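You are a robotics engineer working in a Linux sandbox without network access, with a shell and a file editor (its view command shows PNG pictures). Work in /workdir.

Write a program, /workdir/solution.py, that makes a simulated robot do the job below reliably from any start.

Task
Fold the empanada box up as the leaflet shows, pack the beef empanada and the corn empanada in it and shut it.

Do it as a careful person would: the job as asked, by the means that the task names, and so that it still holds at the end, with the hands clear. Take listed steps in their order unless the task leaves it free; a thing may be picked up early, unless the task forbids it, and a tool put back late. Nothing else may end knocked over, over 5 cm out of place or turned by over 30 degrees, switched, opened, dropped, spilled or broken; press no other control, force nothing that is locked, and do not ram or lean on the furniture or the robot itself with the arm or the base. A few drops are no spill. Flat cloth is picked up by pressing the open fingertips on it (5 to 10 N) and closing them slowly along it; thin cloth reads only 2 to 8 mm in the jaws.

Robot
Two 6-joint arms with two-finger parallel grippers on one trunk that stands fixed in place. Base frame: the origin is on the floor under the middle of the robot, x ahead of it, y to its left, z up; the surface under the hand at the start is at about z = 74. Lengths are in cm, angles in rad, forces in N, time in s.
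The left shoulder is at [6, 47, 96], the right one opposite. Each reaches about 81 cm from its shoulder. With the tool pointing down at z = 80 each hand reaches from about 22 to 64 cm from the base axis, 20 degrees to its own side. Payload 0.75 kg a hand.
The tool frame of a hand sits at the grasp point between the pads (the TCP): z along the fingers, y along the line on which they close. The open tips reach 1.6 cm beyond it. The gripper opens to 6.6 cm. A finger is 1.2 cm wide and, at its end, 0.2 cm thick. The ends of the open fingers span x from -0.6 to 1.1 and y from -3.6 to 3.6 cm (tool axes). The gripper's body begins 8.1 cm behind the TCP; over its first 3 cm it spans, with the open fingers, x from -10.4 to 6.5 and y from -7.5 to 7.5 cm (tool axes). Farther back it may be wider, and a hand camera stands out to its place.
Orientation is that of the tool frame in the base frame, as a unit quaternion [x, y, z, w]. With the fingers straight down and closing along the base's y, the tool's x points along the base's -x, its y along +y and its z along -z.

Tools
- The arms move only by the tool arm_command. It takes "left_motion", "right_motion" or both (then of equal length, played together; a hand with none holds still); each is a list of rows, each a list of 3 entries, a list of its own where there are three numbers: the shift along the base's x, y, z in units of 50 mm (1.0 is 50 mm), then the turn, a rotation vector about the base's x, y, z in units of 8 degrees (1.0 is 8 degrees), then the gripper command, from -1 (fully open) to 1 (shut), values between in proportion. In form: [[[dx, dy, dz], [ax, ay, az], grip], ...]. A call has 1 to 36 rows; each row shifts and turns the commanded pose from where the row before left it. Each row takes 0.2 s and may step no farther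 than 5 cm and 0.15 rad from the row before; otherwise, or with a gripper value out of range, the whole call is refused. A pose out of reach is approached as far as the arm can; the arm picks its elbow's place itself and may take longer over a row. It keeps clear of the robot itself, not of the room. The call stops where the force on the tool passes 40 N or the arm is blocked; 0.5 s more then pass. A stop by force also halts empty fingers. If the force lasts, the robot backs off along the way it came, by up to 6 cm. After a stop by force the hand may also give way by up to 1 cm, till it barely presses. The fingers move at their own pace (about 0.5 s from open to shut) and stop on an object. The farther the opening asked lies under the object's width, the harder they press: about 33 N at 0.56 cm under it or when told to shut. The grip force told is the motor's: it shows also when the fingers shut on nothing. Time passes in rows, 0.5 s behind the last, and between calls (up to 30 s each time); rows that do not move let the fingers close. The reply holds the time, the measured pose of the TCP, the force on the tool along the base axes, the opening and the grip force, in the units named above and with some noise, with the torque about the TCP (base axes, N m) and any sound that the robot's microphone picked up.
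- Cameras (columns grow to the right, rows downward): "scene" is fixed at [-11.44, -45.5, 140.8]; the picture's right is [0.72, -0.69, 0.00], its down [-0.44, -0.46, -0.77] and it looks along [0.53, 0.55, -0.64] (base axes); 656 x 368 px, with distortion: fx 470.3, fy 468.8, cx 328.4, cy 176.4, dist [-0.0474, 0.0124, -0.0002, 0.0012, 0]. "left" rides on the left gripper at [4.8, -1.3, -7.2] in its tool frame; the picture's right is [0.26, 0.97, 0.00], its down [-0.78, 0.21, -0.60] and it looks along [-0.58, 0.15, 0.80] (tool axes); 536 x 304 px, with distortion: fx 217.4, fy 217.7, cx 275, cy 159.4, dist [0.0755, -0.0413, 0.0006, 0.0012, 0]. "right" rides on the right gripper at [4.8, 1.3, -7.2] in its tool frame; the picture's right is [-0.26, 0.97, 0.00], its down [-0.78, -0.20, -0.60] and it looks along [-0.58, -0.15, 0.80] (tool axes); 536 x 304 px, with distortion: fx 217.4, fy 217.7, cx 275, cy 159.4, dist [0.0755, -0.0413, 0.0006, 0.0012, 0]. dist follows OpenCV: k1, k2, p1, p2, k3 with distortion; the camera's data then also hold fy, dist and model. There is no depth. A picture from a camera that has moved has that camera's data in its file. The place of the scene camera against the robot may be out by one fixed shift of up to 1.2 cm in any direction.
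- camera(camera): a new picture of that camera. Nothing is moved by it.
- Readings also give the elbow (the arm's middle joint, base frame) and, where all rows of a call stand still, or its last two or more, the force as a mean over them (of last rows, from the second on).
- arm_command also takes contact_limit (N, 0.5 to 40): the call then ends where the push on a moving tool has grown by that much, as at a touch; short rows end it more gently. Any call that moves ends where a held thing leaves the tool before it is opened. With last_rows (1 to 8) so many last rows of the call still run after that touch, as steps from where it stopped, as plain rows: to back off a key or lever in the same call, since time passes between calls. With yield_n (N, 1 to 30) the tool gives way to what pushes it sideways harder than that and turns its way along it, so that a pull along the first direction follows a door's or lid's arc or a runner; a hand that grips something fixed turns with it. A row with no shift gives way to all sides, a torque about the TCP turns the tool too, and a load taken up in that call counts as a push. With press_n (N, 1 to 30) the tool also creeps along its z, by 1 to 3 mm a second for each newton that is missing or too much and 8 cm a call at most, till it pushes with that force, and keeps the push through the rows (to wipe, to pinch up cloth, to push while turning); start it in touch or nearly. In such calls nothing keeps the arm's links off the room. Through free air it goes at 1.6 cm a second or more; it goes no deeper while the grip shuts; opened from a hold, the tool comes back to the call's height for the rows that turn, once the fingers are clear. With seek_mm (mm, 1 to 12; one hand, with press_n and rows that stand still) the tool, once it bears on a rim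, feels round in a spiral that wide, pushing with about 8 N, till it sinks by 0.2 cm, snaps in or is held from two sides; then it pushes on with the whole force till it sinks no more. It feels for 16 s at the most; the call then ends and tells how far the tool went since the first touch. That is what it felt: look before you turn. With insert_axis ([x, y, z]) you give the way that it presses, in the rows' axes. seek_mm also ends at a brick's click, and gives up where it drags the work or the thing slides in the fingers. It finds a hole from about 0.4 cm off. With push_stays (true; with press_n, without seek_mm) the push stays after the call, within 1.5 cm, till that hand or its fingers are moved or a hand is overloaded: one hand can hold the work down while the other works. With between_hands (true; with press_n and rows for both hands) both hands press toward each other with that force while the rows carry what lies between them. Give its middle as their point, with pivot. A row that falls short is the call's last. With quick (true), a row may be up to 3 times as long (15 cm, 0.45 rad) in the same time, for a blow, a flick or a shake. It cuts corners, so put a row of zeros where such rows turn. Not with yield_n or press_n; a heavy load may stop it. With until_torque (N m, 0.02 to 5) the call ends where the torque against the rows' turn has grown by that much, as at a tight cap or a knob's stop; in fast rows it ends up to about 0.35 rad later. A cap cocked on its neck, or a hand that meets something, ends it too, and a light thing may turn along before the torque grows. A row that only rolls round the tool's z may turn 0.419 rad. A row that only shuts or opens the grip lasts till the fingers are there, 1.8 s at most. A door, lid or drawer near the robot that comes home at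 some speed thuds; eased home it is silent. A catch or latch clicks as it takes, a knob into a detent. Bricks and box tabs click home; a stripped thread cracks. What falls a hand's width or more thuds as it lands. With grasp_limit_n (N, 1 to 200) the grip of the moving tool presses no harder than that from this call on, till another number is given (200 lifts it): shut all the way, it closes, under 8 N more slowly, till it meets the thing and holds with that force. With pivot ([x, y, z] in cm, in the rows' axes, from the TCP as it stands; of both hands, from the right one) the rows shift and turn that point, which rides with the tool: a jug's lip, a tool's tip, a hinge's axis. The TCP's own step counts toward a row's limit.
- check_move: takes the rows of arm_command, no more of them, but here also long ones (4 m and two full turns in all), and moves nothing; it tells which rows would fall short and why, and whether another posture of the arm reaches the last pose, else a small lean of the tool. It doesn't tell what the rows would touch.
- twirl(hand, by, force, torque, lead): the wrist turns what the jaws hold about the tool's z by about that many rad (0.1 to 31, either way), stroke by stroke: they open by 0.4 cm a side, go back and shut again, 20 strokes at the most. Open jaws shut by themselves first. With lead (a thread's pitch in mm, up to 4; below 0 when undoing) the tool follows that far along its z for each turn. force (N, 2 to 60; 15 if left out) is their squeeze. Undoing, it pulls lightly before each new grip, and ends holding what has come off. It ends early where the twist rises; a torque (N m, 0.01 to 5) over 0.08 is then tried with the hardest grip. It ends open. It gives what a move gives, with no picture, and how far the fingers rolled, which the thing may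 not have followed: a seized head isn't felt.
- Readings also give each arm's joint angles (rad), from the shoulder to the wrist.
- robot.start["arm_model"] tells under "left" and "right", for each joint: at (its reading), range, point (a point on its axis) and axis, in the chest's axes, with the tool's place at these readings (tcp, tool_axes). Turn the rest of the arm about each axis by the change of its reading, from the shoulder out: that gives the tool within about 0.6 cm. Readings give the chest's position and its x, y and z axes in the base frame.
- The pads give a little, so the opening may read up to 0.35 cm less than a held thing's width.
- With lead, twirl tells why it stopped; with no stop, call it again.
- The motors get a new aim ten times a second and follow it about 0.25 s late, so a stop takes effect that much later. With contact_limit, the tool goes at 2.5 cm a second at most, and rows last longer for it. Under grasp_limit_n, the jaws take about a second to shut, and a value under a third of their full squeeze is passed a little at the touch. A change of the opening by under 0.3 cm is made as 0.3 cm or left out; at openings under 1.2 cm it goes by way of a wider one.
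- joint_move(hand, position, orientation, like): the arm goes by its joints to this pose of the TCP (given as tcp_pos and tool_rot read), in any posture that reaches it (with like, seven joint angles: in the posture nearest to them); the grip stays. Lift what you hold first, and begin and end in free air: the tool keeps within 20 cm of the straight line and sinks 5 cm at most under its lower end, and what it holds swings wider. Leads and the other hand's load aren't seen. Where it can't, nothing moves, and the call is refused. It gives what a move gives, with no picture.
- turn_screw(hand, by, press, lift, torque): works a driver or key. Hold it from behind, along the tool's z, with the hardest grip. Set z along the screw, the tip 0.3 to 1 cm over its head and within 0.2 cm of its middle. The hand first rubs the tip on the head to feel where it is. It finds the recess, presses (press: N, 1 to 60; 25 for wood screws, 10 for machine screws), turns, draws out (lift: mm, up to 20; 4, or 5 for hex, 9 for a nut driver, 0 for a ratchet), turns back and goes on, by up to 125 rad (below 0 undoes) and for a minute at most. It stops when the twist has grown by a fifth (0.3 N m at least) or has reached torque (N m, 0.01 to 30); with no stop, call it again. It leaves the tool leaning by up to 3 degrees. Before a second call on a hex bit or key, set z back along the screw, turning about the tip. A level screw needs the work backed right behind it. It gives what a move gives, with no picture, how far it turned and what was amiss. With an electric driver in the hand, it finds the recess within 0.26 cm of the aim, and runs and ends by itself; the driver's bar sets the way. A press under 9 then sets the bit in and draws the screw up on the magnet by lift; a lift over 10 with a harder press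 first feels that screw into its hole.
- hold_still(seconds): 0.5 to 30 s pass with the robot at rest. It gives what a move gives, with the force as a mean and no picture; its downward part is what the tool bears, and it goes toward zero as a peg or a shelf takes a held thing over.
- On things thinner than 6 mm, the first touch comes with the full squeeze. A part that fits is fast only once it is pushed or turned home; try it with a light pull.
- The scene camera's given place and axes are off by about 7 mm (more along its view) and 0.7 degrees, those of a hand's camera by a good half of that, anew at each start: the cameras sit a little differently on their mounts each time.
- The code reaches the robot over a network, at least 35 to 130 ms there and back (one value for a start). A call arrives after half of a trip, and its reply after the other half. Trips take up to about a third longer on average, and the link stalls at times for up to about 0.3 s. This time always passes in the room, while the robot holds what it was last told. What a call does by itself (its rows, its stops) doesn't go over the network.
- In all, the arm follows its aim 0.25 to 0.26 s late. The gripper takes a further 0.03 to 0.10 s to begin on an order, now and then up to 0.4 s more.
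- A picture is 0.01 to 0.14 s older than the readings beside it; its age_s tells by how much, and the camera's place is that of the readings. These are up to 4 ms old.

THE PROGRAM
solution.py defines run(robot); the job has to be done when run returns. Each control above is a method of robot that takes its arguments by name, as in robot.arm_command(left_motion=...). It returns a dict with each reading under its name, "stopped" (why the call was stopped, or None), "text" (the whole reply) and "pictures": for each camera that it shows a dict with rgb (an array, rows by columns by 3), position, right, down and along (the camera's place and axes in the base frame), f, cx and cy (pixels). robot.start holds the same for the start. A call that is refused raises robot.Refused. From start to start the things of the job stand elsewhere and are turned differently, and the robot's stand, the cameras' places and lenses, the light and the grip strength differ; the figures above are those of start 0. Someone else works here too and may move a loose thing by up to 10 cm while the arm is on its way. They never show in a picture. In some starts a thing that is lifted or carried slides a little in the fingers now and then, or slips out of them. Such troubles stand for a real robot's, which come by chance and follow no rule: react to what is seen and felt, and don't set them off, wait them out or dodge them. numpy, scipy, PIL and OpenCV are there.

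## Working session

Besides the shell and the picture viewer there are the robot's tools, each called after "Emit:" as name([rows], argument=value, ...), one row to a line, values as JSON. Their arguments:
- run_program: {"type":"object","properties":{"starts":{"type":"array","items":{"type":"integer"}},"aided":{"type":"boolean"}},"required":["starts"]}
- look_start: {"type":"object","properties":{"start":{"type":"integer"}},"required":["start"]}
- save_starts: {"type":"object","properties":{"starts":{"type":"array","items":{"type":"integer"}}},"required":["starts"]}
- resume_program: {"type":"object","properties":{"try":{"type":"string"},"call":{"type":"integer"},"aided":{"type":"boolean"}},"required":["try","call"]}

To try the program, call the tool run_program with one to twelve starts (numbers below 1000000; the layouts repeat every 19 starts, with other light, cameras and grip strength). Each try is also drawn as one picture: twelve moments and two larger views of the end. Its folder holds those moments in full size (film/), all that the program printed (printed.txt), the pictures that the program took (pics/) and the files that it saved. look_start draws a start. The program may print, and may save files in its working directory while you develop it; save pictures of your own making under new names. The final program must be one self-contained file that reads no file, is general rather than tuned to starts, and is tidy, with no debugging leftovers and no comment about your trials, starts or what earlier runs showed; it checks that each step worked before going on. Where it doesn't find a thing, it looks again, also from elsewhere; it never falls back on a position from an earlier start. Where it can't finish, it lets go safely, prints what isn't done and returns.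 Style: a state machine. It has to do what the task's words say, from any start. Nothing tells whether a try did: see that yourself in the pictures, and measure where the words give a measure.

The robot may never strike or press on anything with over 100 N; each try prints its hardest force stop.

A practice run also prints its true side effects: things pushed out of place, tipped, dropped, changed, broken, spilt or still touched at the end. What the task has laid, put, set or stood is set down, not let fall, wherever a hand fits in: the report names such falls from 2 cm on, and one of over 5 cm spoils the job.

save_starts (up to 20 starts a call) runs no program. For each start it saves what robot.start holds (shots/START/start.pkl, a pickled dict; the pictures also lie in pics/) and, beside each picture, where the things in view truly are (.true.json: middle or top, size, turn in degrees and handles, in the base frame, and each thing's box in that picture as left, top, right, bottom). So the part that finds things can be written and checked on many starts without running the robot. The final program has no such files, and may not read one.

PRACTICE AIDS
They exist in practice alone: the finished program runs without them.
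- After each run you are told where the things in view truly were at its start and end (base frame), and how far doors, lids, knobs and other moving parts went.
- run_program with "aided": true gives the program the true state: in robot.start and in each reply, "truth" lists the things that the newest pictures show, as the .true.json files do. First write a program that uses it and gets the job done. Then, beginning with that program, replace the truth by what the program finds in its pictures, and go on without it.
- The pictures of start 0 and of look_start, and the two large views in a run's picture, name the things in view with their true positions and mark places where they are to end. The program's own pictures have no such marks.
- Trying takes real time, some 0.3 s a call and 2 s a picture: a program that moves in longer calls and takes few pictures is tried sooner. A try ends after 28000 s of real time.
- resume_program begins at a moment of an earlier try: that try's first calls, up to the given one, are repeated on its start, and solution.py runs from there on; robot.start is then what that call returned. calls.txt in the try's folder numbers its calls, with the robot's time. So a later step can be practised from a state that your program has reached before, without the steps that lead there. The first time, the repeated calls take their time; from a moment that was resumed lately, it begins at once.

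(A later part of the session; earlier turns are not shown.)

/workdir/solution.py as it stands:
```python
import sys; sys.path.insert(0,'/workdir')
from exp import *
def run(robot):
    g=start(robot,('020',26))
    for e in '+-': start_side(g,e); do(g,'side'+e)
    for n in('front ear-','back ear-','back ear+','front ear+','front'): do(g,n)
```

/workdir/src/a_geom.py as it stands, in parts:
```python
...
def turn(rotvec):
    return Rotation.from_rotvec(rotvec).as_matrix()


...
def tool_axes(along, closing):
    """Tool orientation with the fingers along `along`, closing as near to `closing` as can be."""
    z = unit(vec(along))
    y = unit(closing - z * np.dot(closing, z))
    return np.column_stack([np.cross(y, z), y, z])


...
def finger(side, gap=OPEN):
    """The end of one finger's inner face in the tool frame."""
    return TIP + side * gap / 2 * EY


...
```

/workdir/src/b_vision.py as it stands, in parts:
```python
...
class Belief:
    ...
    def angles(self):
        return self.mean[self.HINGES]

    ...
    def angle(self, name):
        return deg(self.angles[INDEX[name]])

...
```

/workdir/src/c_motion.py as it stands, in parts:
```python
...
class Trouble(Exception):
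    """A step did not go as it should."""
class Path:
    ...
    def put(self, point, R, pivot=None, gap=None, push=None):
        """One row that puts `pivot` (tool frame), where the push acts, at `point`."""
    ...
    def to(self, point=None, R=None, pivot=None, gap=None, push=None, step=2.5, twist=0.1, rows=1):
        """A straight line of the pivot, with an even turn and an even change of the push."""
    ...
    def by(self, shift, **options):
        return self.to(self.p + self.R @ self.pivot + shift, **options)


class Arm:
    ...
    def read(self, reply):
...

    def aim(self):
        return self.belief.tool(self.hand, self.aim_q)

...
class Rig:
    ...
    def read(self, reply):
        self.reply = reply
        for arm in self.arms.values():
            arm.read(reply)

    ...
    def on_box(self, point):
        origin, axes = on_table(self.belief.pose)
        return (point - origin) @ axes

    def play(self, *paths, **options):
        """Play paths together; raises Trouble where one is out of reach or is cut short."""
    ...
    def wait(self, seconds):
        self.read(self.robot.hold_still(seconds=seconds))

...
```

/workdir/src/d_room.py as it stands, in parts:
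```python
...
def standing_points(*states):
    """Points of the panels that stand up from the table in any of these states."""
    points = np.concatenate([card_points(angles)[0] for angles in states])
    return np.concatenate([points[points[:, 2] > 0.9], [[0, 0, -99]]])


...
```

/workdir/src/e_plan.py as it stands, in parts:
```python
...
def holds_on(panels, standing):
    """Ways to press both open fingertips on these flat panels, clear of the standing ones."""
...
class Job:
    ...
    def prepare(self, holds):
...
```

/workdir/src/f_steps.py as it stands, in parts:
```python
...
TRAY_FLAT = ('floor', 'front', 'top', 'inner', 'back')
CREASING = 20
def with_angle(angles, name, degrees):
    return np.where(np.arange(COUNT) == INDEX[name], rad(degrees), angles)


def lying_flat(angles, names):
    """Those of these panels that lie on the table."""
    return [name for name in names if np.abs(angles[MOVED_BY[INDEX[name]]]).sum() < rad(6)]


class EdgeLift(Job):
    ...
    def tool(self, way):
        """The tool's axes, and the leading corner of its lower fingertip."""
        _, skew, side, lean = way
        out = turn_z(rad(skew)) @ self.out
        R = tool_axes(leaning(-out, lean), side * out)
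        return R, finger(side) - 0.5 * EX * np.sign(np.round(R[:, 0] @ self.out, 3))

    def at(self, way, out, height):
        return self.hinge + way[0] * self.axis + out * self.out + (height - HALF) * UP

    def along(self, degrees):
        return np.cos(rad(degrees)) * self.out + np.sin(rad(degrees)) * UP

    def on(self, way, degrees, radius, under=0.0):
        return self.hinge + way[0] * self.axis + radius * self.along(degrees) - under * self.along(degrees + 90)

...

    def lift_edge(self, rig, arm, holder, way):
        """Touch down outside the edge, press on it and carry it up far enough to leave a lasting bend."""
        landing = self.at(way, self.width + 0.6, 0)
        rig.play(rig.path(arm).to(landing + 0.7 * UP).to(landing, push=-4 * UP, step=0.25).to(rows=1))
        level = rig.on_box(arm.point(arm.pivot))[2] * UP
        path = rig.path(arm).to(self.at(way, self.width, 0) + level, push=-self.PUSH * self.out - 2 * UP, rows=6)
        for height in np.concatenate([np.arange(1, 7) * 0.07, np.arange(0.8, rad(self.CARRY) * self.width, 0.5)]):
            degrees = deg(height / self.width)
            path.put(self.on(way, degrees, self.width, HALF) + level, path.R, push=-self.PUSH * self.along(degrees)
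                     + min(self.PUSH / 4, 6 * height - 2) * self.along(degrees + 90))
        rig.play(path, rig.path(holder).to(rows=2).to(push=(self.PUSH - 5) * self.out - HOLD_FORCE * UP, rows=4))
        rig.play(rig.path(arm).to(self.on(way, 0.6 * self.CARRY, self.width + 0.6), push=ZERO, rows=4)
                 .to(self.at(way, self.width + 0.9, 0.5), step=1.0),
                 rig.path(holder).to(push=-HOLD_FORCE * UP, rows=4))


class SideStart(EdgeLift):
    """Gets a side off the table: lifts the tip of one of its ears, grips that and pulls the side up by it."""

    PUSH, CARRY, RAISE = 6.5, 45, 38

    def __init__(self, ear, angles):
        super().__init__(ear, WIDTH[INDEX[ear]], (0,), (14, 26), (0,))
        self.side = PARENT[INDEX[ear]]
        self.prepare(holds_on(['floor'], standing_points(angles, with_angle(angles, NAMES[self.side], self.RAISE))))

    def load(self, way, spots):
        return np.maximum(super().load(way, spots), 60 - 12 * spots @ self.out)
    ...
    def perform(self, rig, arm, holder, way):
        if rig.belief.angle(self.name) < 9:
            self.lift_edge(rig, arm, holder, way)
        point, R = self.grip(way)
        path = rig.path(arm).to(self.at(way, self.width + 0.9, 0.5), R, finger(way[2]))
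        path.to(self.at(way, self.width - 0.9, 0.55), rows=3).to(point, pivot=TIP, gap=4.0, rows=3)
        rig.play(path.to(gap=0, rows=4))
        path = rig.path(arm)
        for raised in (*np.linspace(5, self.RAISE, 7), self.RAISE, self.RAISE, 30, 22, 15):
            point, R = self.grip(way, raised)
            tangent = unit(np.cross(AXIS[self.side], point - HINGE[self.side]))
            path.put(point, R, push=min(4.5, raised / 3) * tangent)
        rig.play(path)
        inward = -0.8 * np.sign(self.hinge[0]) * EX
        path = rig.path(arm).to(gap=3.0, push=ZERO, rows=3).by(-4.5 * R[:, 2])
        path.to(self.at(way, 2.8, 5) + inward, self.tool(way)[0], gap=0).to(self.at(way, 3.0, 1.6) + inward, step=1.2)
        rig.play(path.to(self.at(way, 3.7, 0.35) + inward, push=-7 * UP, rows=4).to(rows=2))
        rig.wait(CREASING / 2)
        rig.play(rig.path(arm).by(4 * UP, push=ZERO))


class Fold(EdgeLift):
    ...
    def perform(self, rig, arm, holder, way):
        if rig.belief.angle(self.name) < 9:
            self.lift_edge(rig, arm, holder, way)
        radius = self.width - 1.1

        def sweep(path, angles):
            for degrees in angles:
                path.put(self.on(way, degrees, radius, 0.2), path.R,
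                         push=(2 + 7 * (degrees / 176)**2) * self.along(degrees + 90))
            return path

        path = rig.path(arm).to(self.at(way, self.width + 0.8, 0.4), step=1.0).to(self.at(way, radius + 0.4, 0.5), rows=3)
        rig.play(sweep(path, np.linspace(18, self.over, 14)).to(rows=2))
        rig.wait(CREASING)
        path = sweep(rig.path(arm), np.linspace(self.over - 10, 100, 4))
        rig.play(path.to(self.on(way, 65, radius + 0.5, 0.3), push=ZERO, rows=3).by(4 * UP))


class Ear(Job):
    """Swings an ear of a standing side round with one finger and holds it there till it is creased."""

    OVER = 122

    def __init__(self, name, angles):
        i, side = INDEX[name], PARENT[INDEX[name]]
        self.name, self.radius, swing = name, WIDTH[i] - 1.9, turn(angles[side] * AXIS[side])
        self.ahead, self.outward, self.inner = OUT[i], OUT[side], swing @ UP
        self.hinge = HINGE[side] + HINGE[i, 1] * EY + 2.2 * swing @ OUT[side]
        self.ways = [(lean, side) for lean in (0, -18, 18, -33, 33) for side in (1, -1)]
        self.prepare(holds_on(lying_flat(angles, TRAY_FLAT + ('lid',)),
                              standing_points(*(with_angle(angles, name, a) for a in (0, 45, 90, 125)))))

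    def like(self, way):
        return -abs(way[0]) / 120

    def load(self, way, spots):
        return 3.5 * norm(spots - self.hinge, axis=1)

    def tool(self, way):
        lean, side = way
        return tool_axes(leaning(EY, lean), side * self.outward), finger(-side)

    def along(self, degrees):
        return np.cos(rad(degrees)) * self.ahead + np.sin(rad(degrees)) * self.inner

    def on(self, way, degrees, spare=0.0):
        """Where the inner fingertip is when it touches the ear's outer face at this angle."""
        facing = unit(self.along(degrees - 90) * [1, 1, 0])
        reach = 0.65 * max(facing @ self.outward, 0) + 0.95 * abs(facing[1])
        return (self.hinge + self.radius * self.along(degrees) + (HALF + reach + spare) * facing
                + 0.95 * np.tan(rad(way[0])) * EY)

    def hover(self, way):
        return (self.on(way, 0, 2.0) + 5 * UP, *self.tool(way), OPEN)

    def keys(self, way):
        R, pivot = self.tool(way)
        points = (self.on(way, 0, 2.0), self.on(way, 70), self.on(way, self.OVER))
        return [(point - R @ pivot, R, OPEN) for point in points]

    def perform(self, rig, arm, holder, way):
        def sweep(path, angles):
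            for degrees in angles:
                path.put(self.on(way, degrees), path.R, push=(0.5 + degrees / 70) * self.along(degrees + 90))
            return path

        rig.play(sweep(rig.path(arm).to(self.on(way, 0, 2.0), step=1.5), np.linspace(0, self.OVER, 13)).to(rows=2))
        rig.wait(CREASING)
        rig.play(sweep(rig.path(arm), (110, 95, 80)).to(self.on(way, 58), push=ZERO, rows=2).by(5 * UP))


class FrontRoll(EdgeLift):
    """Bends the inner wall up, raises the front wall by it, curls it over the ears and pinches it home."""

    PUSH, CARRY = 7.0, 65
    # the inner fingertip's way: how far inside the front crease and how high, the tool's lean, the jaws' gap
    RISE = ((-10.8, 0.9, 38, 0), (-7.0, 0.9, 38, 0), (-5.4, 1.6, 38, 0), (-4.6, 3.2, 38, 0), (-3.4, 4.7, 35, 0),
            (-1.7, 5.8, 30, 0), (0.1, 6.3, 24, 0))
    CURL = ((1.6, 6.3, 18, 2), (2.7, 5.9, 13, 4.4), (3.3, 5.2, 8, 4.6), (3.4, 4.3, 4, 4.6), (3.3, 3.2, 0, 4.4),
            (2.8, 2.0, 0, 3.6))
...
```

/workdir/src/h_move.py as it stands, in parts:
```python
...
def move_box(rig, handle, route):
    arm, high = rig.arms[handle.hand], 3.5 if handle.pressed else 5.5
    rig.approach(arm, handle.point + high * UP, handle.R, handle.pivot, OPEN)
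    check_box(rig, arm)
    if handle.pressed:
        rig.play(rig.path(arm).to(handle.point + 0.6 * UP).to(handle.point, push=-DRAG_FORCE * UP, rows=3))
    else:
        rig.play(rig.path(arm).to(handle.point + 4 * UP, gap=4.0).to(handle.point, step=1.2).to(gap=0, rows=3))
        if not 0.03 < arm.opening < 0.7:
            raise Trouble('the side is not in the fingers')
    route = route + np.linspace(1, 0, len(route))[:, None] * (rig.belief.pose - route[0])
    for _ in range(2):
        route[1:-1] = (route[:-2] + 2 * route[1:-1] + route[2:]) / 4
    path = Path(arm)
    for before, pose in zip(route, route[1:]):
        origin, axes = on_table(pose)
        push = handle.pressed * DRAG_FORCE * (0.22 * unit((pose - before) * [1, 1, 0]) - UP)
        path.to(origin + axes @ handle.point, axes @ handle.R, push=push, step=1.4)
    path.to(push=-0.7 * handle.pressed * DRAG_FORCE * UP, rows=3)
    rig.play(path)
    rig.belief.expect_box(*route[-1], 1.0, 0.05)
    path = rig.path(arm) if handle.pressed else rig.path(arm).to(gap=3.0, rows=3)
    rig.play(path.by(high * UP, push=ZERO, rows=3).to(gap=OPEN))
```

```bash
cd /workdir && ./ll 300 | grep -v 'finish\|begin\|look . ok\|move_box'
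```

```text
/workdir/runs/034_start0
MOVE left [-0.0, 5.0, 0.3] True [42.1, 21.9, 164.1] -> [40.6, 17.9, 164.1] 3
JOB back ear+ 0.90 right (0, 0, -1, 26) hold [3.3, 2.1, 0.3] -18 [0.2, 0.3, -1.0]
41 lift_edge |r e[0.02,0.13,0.07] 0.4 F[2,12,9] | 41.1,18.7,164 
42 lift_edge |r e[0.27,-0.54,0.16] 1.8 F[1,9,2] |l e[0.11,-0.38,-0.1] 0.3 F[4,-5,28] | 41.2,18.7,164 Eb+=4.0
43 lift_edge |r e[0.12,-0.15,0.16] 0.6 F[1,-1,1] |l e[0.1,-0.37,-0.1] 0.4 F[3,-4,28] | 41.2,18.7,164 
44 perform |r e[0.03,-0.11,0.04] 0.2 F[2,7,2] | 41.2,18.7,164 Eb+=3.5
45 perform |r e[-3.29,-0.3,0.87] 3.5 F[-3,-7,-4] | 41.2,18.7,164 
46 perform |r e[0.29,0.02,-0.07] 0.5 F[1,-3,11] | 41.2,18.7,164 Eb+=0
47 wait 41.2,18.7,164 
48 perform |r e[0.21,0.04,0.07] 0.5 F[1,0,-3] | 41.2,18.7,164 Eb+=3.7
MOVE left [-0.0, 5.0, 0.3] True [41.4, 18.9, 163.7] -> [44.4, 20.9, 163.7] 3
JOB side+ 0.80 left (-5.7, 0, -1, 22) hold [-3.3, 16.6, 0.3] -18 [-0.0, -0.3, -1.0]
68 lift_edge |l e[0.07,-0.05,0.04] 0.2 F[7,-3,10] | 43.4,19.7,165 
69 lift_edge |l e[-1.29,-0.69,0.22] 1.9 F[1,-1,-3] |r e[0.08,0.54,-0.01] 1.2 F[-4,7,24] | 44.0,19.7,163 
70 lift_edge |l e[-0.04,-0.11,-0.06] 0.4 F[-1,1,1] |r e[0.08,0.49,-0] 1.2 F[-1,-1,27] | 44.0,19.7,163 
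71 perform |l e[-0.53,-0.46,-0.2] 0.8 F[4,-2,2] | 44.0,19.7,163 
72 wait 44.0,19.7,163 
73 perform |l e[0.11,0.05,-0] 0.4 F[0,-1,-3] | 44.0,19.7,163 
MOVE left [-0.0, 5.0, 0.3] True [44.2, 19.9, 163.1] -> [38.2, 17.9, 163.1] 5
JOB back ear- 1.00 right (0, 0, 1, 26) hold [-3.3, 2.1, 0.3] 40 [0.0, 0.6, -0.8]
93 lift_edge |r e[-0,-0.02,0.05] 0.2 F[4,10,8] | 39.1,17.8,161 
94 lift_edge |r e[-0.01,-0.58,0.34] 1.8 F[2,15,6] |l e[-0.07,-0.15,-0.07] 0.8 F[9,-5,28] | 39.2,17.8,162 Eb-=47
95 lift_edge |r e[0.03,-0.13,0.3] 0.6 F[-3,-9,-2] |l e[-0.09,-0.13,-0.06] 0.9 F[9,-2,27] | 39.2,17.8,162 Eb-=19
96 perform |r e[-0.25,-0.15,0.14] 0.7 F[0,3,2] o0.18/33 | 39.2,17.8,162 Eb-=56
97 perform |r e[0.04,-0.06,0.2] 1.5 F[-3,13,2] o0.18/33 | 39.2,17.7,162 S-=18 Eb-=58
98 perform |r e[0.31,0.16,0.11] 0.5 F[-2,-6,3] | 39.2,17.7,162 S-=10 Eb-=-0.7
99 wait 39.2,17.7,162 
100 perform |r e[-0.05,-0.16,0.02] 0.4 F[-0,-0,-2] | 39.2,17.7,162 Eb-=9
MOVE left [-0.0, 5.0, 0.3] True [39.5, 17.9, 161.7] -> [38.0, 25.9, 161.7] 5
JOB side- 0.59 left (5.7, 0, -1, 22) hold [-0.0, 16.6, 0.3] -18 [-0.2, -0.3, -1.0]
120 lift_edge |l e[0.19,0.09,-0.06] 0.3 F[-3,1,7] | 37.7,25.0,164 
121 lift_edge |l e[1.75,0.57,-0.54] 3.9 F[-13,4,-4] |r e[0.06,0.35,-0.02] 0.9 F[6,2,27] | 37.7,25.0,164 z0.8 t3 B=-1.2 L=4.3 S-=49
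122 lift_edge |l e[0.21,-0.03,0.07] 0.5 F[9,-3,1] |r e[0.03,0.4,-0.04] 0.9 F[0,4,25] | 37.7,25.0,164 B=-1.3 L=1.0 S-=21
123 perform |l e[0.45,0.03,0.2] 1.3 F[-9,1,-0] | 37.7,25.0,164 B=0 L=0 S-=135 Ef-=-1.2 Eb-=-0.5
124 wait 37.7,25.0,164 S-=136 Ef-=-1.7 Eb-=-1.2
125 perform |l e[-0.03,0.03,0.17] 0.5 F[-0,0,-3] | 37.7,25.0,164 S-=81 Ef-=-1.4 Eb-=8
JOB front ear- 0.70 left (0, 1) hold [-3.3, 13.7, 0.3] 40 [-0.3, -0.6, -0.8]
136 perform |l e[-1.11,-4.7,0.57] 3.8 F[2,-19,6] | 37.8,25.3,164 z0.9 t4 F=-16 T=4.0 I=3.3 B=-2.2 L=6 S-=112 Ef-=38
137 wait 37.8,25.3,164 z0.6 t3 F=-15 T=5.9 I=5.0 B=0.8 L=2.4 S-=99 Ef-=62 Eb-=7
138 perform |l e[0.19,0.02,0.08] 0.4 F[0,1,-3] | 37.7,25.4,165 z0.2 t1 F=-5.0 T=1.4 I=1.4 B=0.9 L=0.5 S-=81 Ef-=33 Eb-=8
JOB back ear- 1.00 left (0, 1) hold [-0.0, 19.5, 0.3] -18 [-0.2, -0.3, -1.0]
150 perform |l e[-0.43,-0.43,0.42] 0.7 F[-5,4,-1] | 37.2,25.8,166 F=-1.0 B=0 S-=93 Eb-=138
151 wait 37.2,25.8,166 F=-1.4 T=1.3 S-=90
152 perform |l e[0.04,-0.1,-0.03] 0.3 F[-0,-0,-2] | 37.2,25.8,166 t1 F=-2.4 B=0.5 S-=81 Eb-=82
MOVE left [-8.2, 3.5, 1.8] False [37.4, 26.1, 166.0] -> [43.4, 24.1, 186.0] 5
JOB back ear+ 0.93 left (0, -1) hold [-0.0, 19.5, 0.3] 31 [-0.3, -0.4, -0.9]
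173 perform |l e[0.03,-0.68,-0.06] 1.0 F[-2,5,-3] | 43.6,24.0,-175 z0.1 t1 F=-3.3 B=0.7 S+=1.3 Eb+=6
174 wait 43.6,24.0,-175 z0.1 t1 
175 perform |l e[0.15,-0.04,0] 0.3 F[0,0,-3] | 43.6,24.0,-175 z0.1 t1 
MOVE left [-8.2, 3.5, 1.8] False [43.9, 24.5, 185.1] -> [40.9, 18.5, 165.1] 4
JOB front ear+ 0.89 left (0, 1) hold [3.3, 7.9, 0.3] 40 [-0.3, -0.6, -0.8]
194 look l BAD 4/2 d[0.0, 0.0],0.0 err[-0.1, -0.1],0 | 40.8,18.4,165  | 
195 perform |l e[0.18,0.32,-0.08] 1.0 F[2,-2,1] | 41.1,18.2,163 F=-2.0 B=0.5 Ef+=1.1
196 wait 41.1,18.2,163 
197 perform |l e[0.11,0.03,0.02] 0.4 F[1,-1,-2] | 41.1,18.2,163 
MOVE left [-8.2, 3.5, 1.8] False [41.2, 18.8, 163.4] -> [33.7, 16.8, 173.4] 6
JOB top 0.94 left (0, 0, 1, 22) hold [0.0, 3.5, 0.3] 40 [0.0, -0.6, -0.8]
217 lift_edge |l e[0.25,-0.1,-0.1] 0.3 F[3,0,3] | 33.6,16.8,173 
218 lift_edge |l e[0.61,0.3,-0.1] 1.3 F[1,-4,-3] |r e[0.09,0.24,0.03] 1.1 F[-0,5,27] | 33.6,16.8,173 F=24 T=15 I=12 S-=64 Ef-=42
219 lift_edge |l e[0.28,-0.08,0.17] 0.5 F[-1,0,1] |r e[0.09,0.2,0.03] 1.0 F[0,2,26] | 33.6,16.8,173 F=7 T=1.9 I=0.6 S-=65 Ef-=33
220 perform |l e[0,-0,0] 0.0 F[-0,-1,0] | 33.6,16.9,173 F=8 T=2.1 I=2.1 stopped in row 5 (left hand): the held thing left the tool; the commanded pose is now the measured one TROUBLE stopped in row 5 (left hand): the held thing le
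    try: super().play(*paths,**kw)
         ~~~~~~~~~~~~^^^^^^^^^^^^^
  File "/workdir/src/c_motion.py", line 170, in play
    raise Trouble(self.reply['stopped'] or 'a move fell short')
sol.Trouble: stopped in row 5 (left hand): the held thing left the tool; the commanded pose is now the measured one
```

```bash
cd /workdir
cp src/f_steps.py /tmp/f_old.py
python3 - <<'E'
s=open('src/f_steps.py').read()
# edge lift split
old=s[s.index("    def lift_edge(self, rig, arm, holder, way):"):s.index("        path = rig.path(arm).to(self.at(way, self.width, 0) + level")]
new='''    def touch_down(self, rig, arm, way):
        """Set the fingertip on the table outside the edge; returns the height that it reads there."""
        R, pivot = self.tool(way)
        landing = self.at(way, self.width + 0.6, 0)
        rig.play(rig.path(arm).to(landing + 0.7 * UP, R, pivot, OPEN).to(landing, push=-4 * UP, step=0.25).to(rows=1))
        return rig.on_box(arm.point(pivot))[2] * UP

    def lift_edge(self, rig, arm, holder, way):
        """Press on the edge and carry it up far enough to leave a lasting bend."""
        level = self.touch_down(rig, arm, way)
'''
s=s.replace(old,new)
old=s[s.index("        if rig.belief.angle(self.name) < 9:\n            self.lift_edge(rig, arm, holder, way)\n        point, R = self.grip(way)"):s.index("        path = rig.path(arm)\n        for raised in")]
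new='''        for attempt in range(4):
            if attempt or rig.belief.angle(self.name) < 12:
                self.lift_edge(rig, arm, holder, way)
            point, R = self.grip(way)
            path = rig.path(arm).to(self.at(way, self.width + 0.9, 0.5), R, finger(way[2]))
            path.to(self.at(way, self.width - 0.9, 0.55), rows=3).to(point, pivot=TIP, gap=4.0, rows=3)
            rig.play(path.to(gap=0, rows=4).to(rows=2))
            if arm.holds_card():
                break
            rig.play(rig.path(arm).to(gap=OPEN, rows=2).to(*self.hover(way)))
        else:
            raise Trouble('the ear did not come up')
'''
s=s.replace(old,new)
s=s.replace("PUSH, CARRY, RAISE = 6.5, 45, 38","PUSH, CARRY, RAISE = 7.0, 45, 42")
old=s[s.index("        if rig.belief.angle(self.name) < 9:\n            self.lift_edge(rig, arm, holder, way)\n        radius"):s.index("        rig.wait(CREASING)\n        path = sweep")]
new='''        level = self.touch_down(rig, arm, way)
        radius = self.width - 1.1

        def sweep(path, angles):
            for degrees in angles:
                path.put(self.on(way, degrees, radius + np.interp(degrees, (15, 60), (0.6, 0)), 0.2), path.R,
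                         push=(2 + 8 * (degrees / 176)**2) * self.along(degrees + 90))
            return path

        path = rig.path(arm).to(self.at(way, self.width - 0.5, 0) + level, push=-3 * self.out - 1.5 * UP, rows=5)
        rig.play(sweep(path, [7, 12, *np.linspace(19, self.over, 14)]).to(rows=2))
'''
s=s.replace(old,new)
old=s[s.index("class Ear(Job)"):s.index("class FrontRoll")]
new='''class Ear(Job):
    """Grips an ear of a standing side from above and twists it round its crease."""

    UPRIGHT, OVER = 87, 122

    def __init__(self, name, angles):
        i, side = INDEX[name], PARENT[INDEX[name]]
        self.name, self.swing = name, turn(rad(self.UPRIGHT) * AXIS[side])
        self.hinge = HINGE[side] + HINGE[i, 1] * EY + 1.9 * self.swing @ OUT[side]
        self.now, self.outward = deg(angles[i]), OUT[side]
        self.ways = [(slant, side) for slant in (0, -15, 15) for side in (1, -1)]
        self.prepare(holds_on(lying_flat(angles, TRAY_FLAT + ('lid',)),
                              standing_points(*(with_angle(angles, name, a) for a in (0, 45, 90, self.OVER)))))

    def like(self, way):
        return -abs(way[0]) / 100

    def load(self, way, spots):
        return 2 * norm(spots - self.hinge, axis=1)

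    def grip(self, way, degrees):
        """The fingertips' place and the tool's axes with the ear at this angle."""
        slant, side = way
        i = INDEX[self.name]
        axes = self.swing @ turn(rad(degrees) * AXIS[i])
        fingers = np.sin(rad(slant)) * OUT[i] - np.cos(rad(slant)) * self.outward
        return self.hinge + axes @ OUT[i] * (2.9 + slant / 40), axes @ tool_axes(fingers, side * UP)

    def hover(self, way):
        point, R = self.grip(way, self.now)
        return point + 5 * UP, R, TIP, OPEN

    def keys(self, way):
        return [(point - R @ TIP, R, 3) for point, R in (self.grip(way, a) for a in np.linspace(self.now, self.OVER, 4))]

    def perform(self, rig, arm, holder, way):
        def twist(path, start, end):
            for degrees in np.linspace(start, end, 2 + int(abs(end - start) / 7))[1:]:
                path.put(*self.grip(way, degrees))
            return path

        point, R = self.grip(way, self.now)
        rig.play(rig.path(arm).to(point + 3.5 * UP, R, TIP, 5.0).to(point, step=1.2).to(gap=0, rows=5).to(rows=2))
        if not arm.holds_card():
            raise Trouble('the ear is not in the fingers')
        rig.play(twist(rig.path(arm), self.now, self.OVER))
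        rig.wait(CREASING)
        rig.play(twist(rig.path(arm), self.OVER, 0.62 * self.OVER).to(gap=3.0, rows=4).by(5 * UP, step=1.5))


'''
s=s.replace(old,new)
open('src/f_steps.py','w').write(s)
s=open('src/c_motion.py').read()
s=s.replace('''    def aim(self):''','''    def holds_card(self):
        return 0.08 < self.opening < 0.5

    def aim(self):''')
open('src/c_motion.py','w').write(s)
s=open('src/h_move.py').read()
s=s.replace("if not 0.03 < arm.opening < 0.7:","if not arm.holds_card():")
open('src/h_move.py','w').write(s)
E
python3 mock.py 0; grep 'JOB\|MOVE' /tmp/mock/0/log.txt | tail -9; grep -o 'o0\.[0-9]*/[0-9]*' runs/0[23]*/log.txt | cut -d: -f2 | sort | uniq -c
```

```text
0 ok 463s 213c 37p cpu11 M r0.8 M l0.8 M r1.0 M l0.8 l1.0 l1.0 l1.0 l1.0 M l0.9
JOB back ear- 1.00 right (0, 0, 1, 26) hold [-3.3, 2.1, 0.3] -18 [-0.2, 0.3, -1.0]
MOVE left [8.2, 3.5, 1.8] False [37.3, 17.8, 164.0] -> [38.8, 23.8, 184.0] 4
JOB side- 0.86 left (5.7, 30, 1, 22) hold [3.3, 13.7, 0.3] 40 [-0.0, -0.6, -0.8]
JOB front ear- 1.00 left (0, -1) hold [3.3, 16.6, 0.3] 20 [-0.2, -0.3, -0.9]
JOB back ear- 1.00 left (0, 1) hold [3.3, 25.3, 0.3] 5 [0.0, 0.1, -1.0]
JOB back ear+ 1.00 left (0, 1) hold [-0.0, 25.3, 0.3] -18 [-0.0, -0.3, -1.0]
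JOB front ear+ 1.00 left (0, -1) hold [3.3, 16.6, 0.3] 20 [-0.2, -0.3, -0.9]
MOVE left [8.2, 3.5, 1.8] False [38.8, 23.8, 184.0] -> [34.3, 17.8, 174.0] 4
JOB top 0.94 left (0, 0, 1, 22) hold [2.0, 3.5, 0.3] 40 [0.0, -0.6, -0.8]
      6 o0.18/32
     17 o0.18/33
      1 o0.18/34
      1 o0.6/0
```

```bash
cd /workdir; ls; wc -l src/*.py *.py
```

```text
__pycache__
ctl.py
dev.py
devtools.py
exp.py
geo0.py
id1.py
id2.py
id3.py
kin.py
ll
mock.py
mont.py
offl.py
pics
runs
shots
solution.py
src
start0
t1.py
t10.py
t11.py
t12.py
t13.py
t2.py
t3.py
t4.py
t5.py
t6.py
t7.py
t8.py
t9.py
v
vis.py
vis0.py
   233 src/a_geom.py
   314 src/b_vision.py
   226 src/c_motion.py
    91 src/d_room.py
   109 src/e_plan.py
   263 src/f_steps.py
   222 src/g_look.py
   123 src/h_move.py
   109 ctl.py
    76 dev.py
    85 devtools.py
    55 exp.py
    20 geo0.py
    15 id1.py
    19 id2.py
    10 id3.py
    30 kin.py
    41 mock.py
    13 mont.py
     8 offl.py
     6 solution.py
    24 t1.py
    19 t10.py
    16 t11.py
    22 t12.py
     8 t13.py
    17 t2.py
    15 t3.py
    27 t4.py
    21 t5.py
    15 t6.py
    58 t7.py
    18 t8.py
    13 t9.py
   145 vis.py
    20 vis0.py
  2506 total
```

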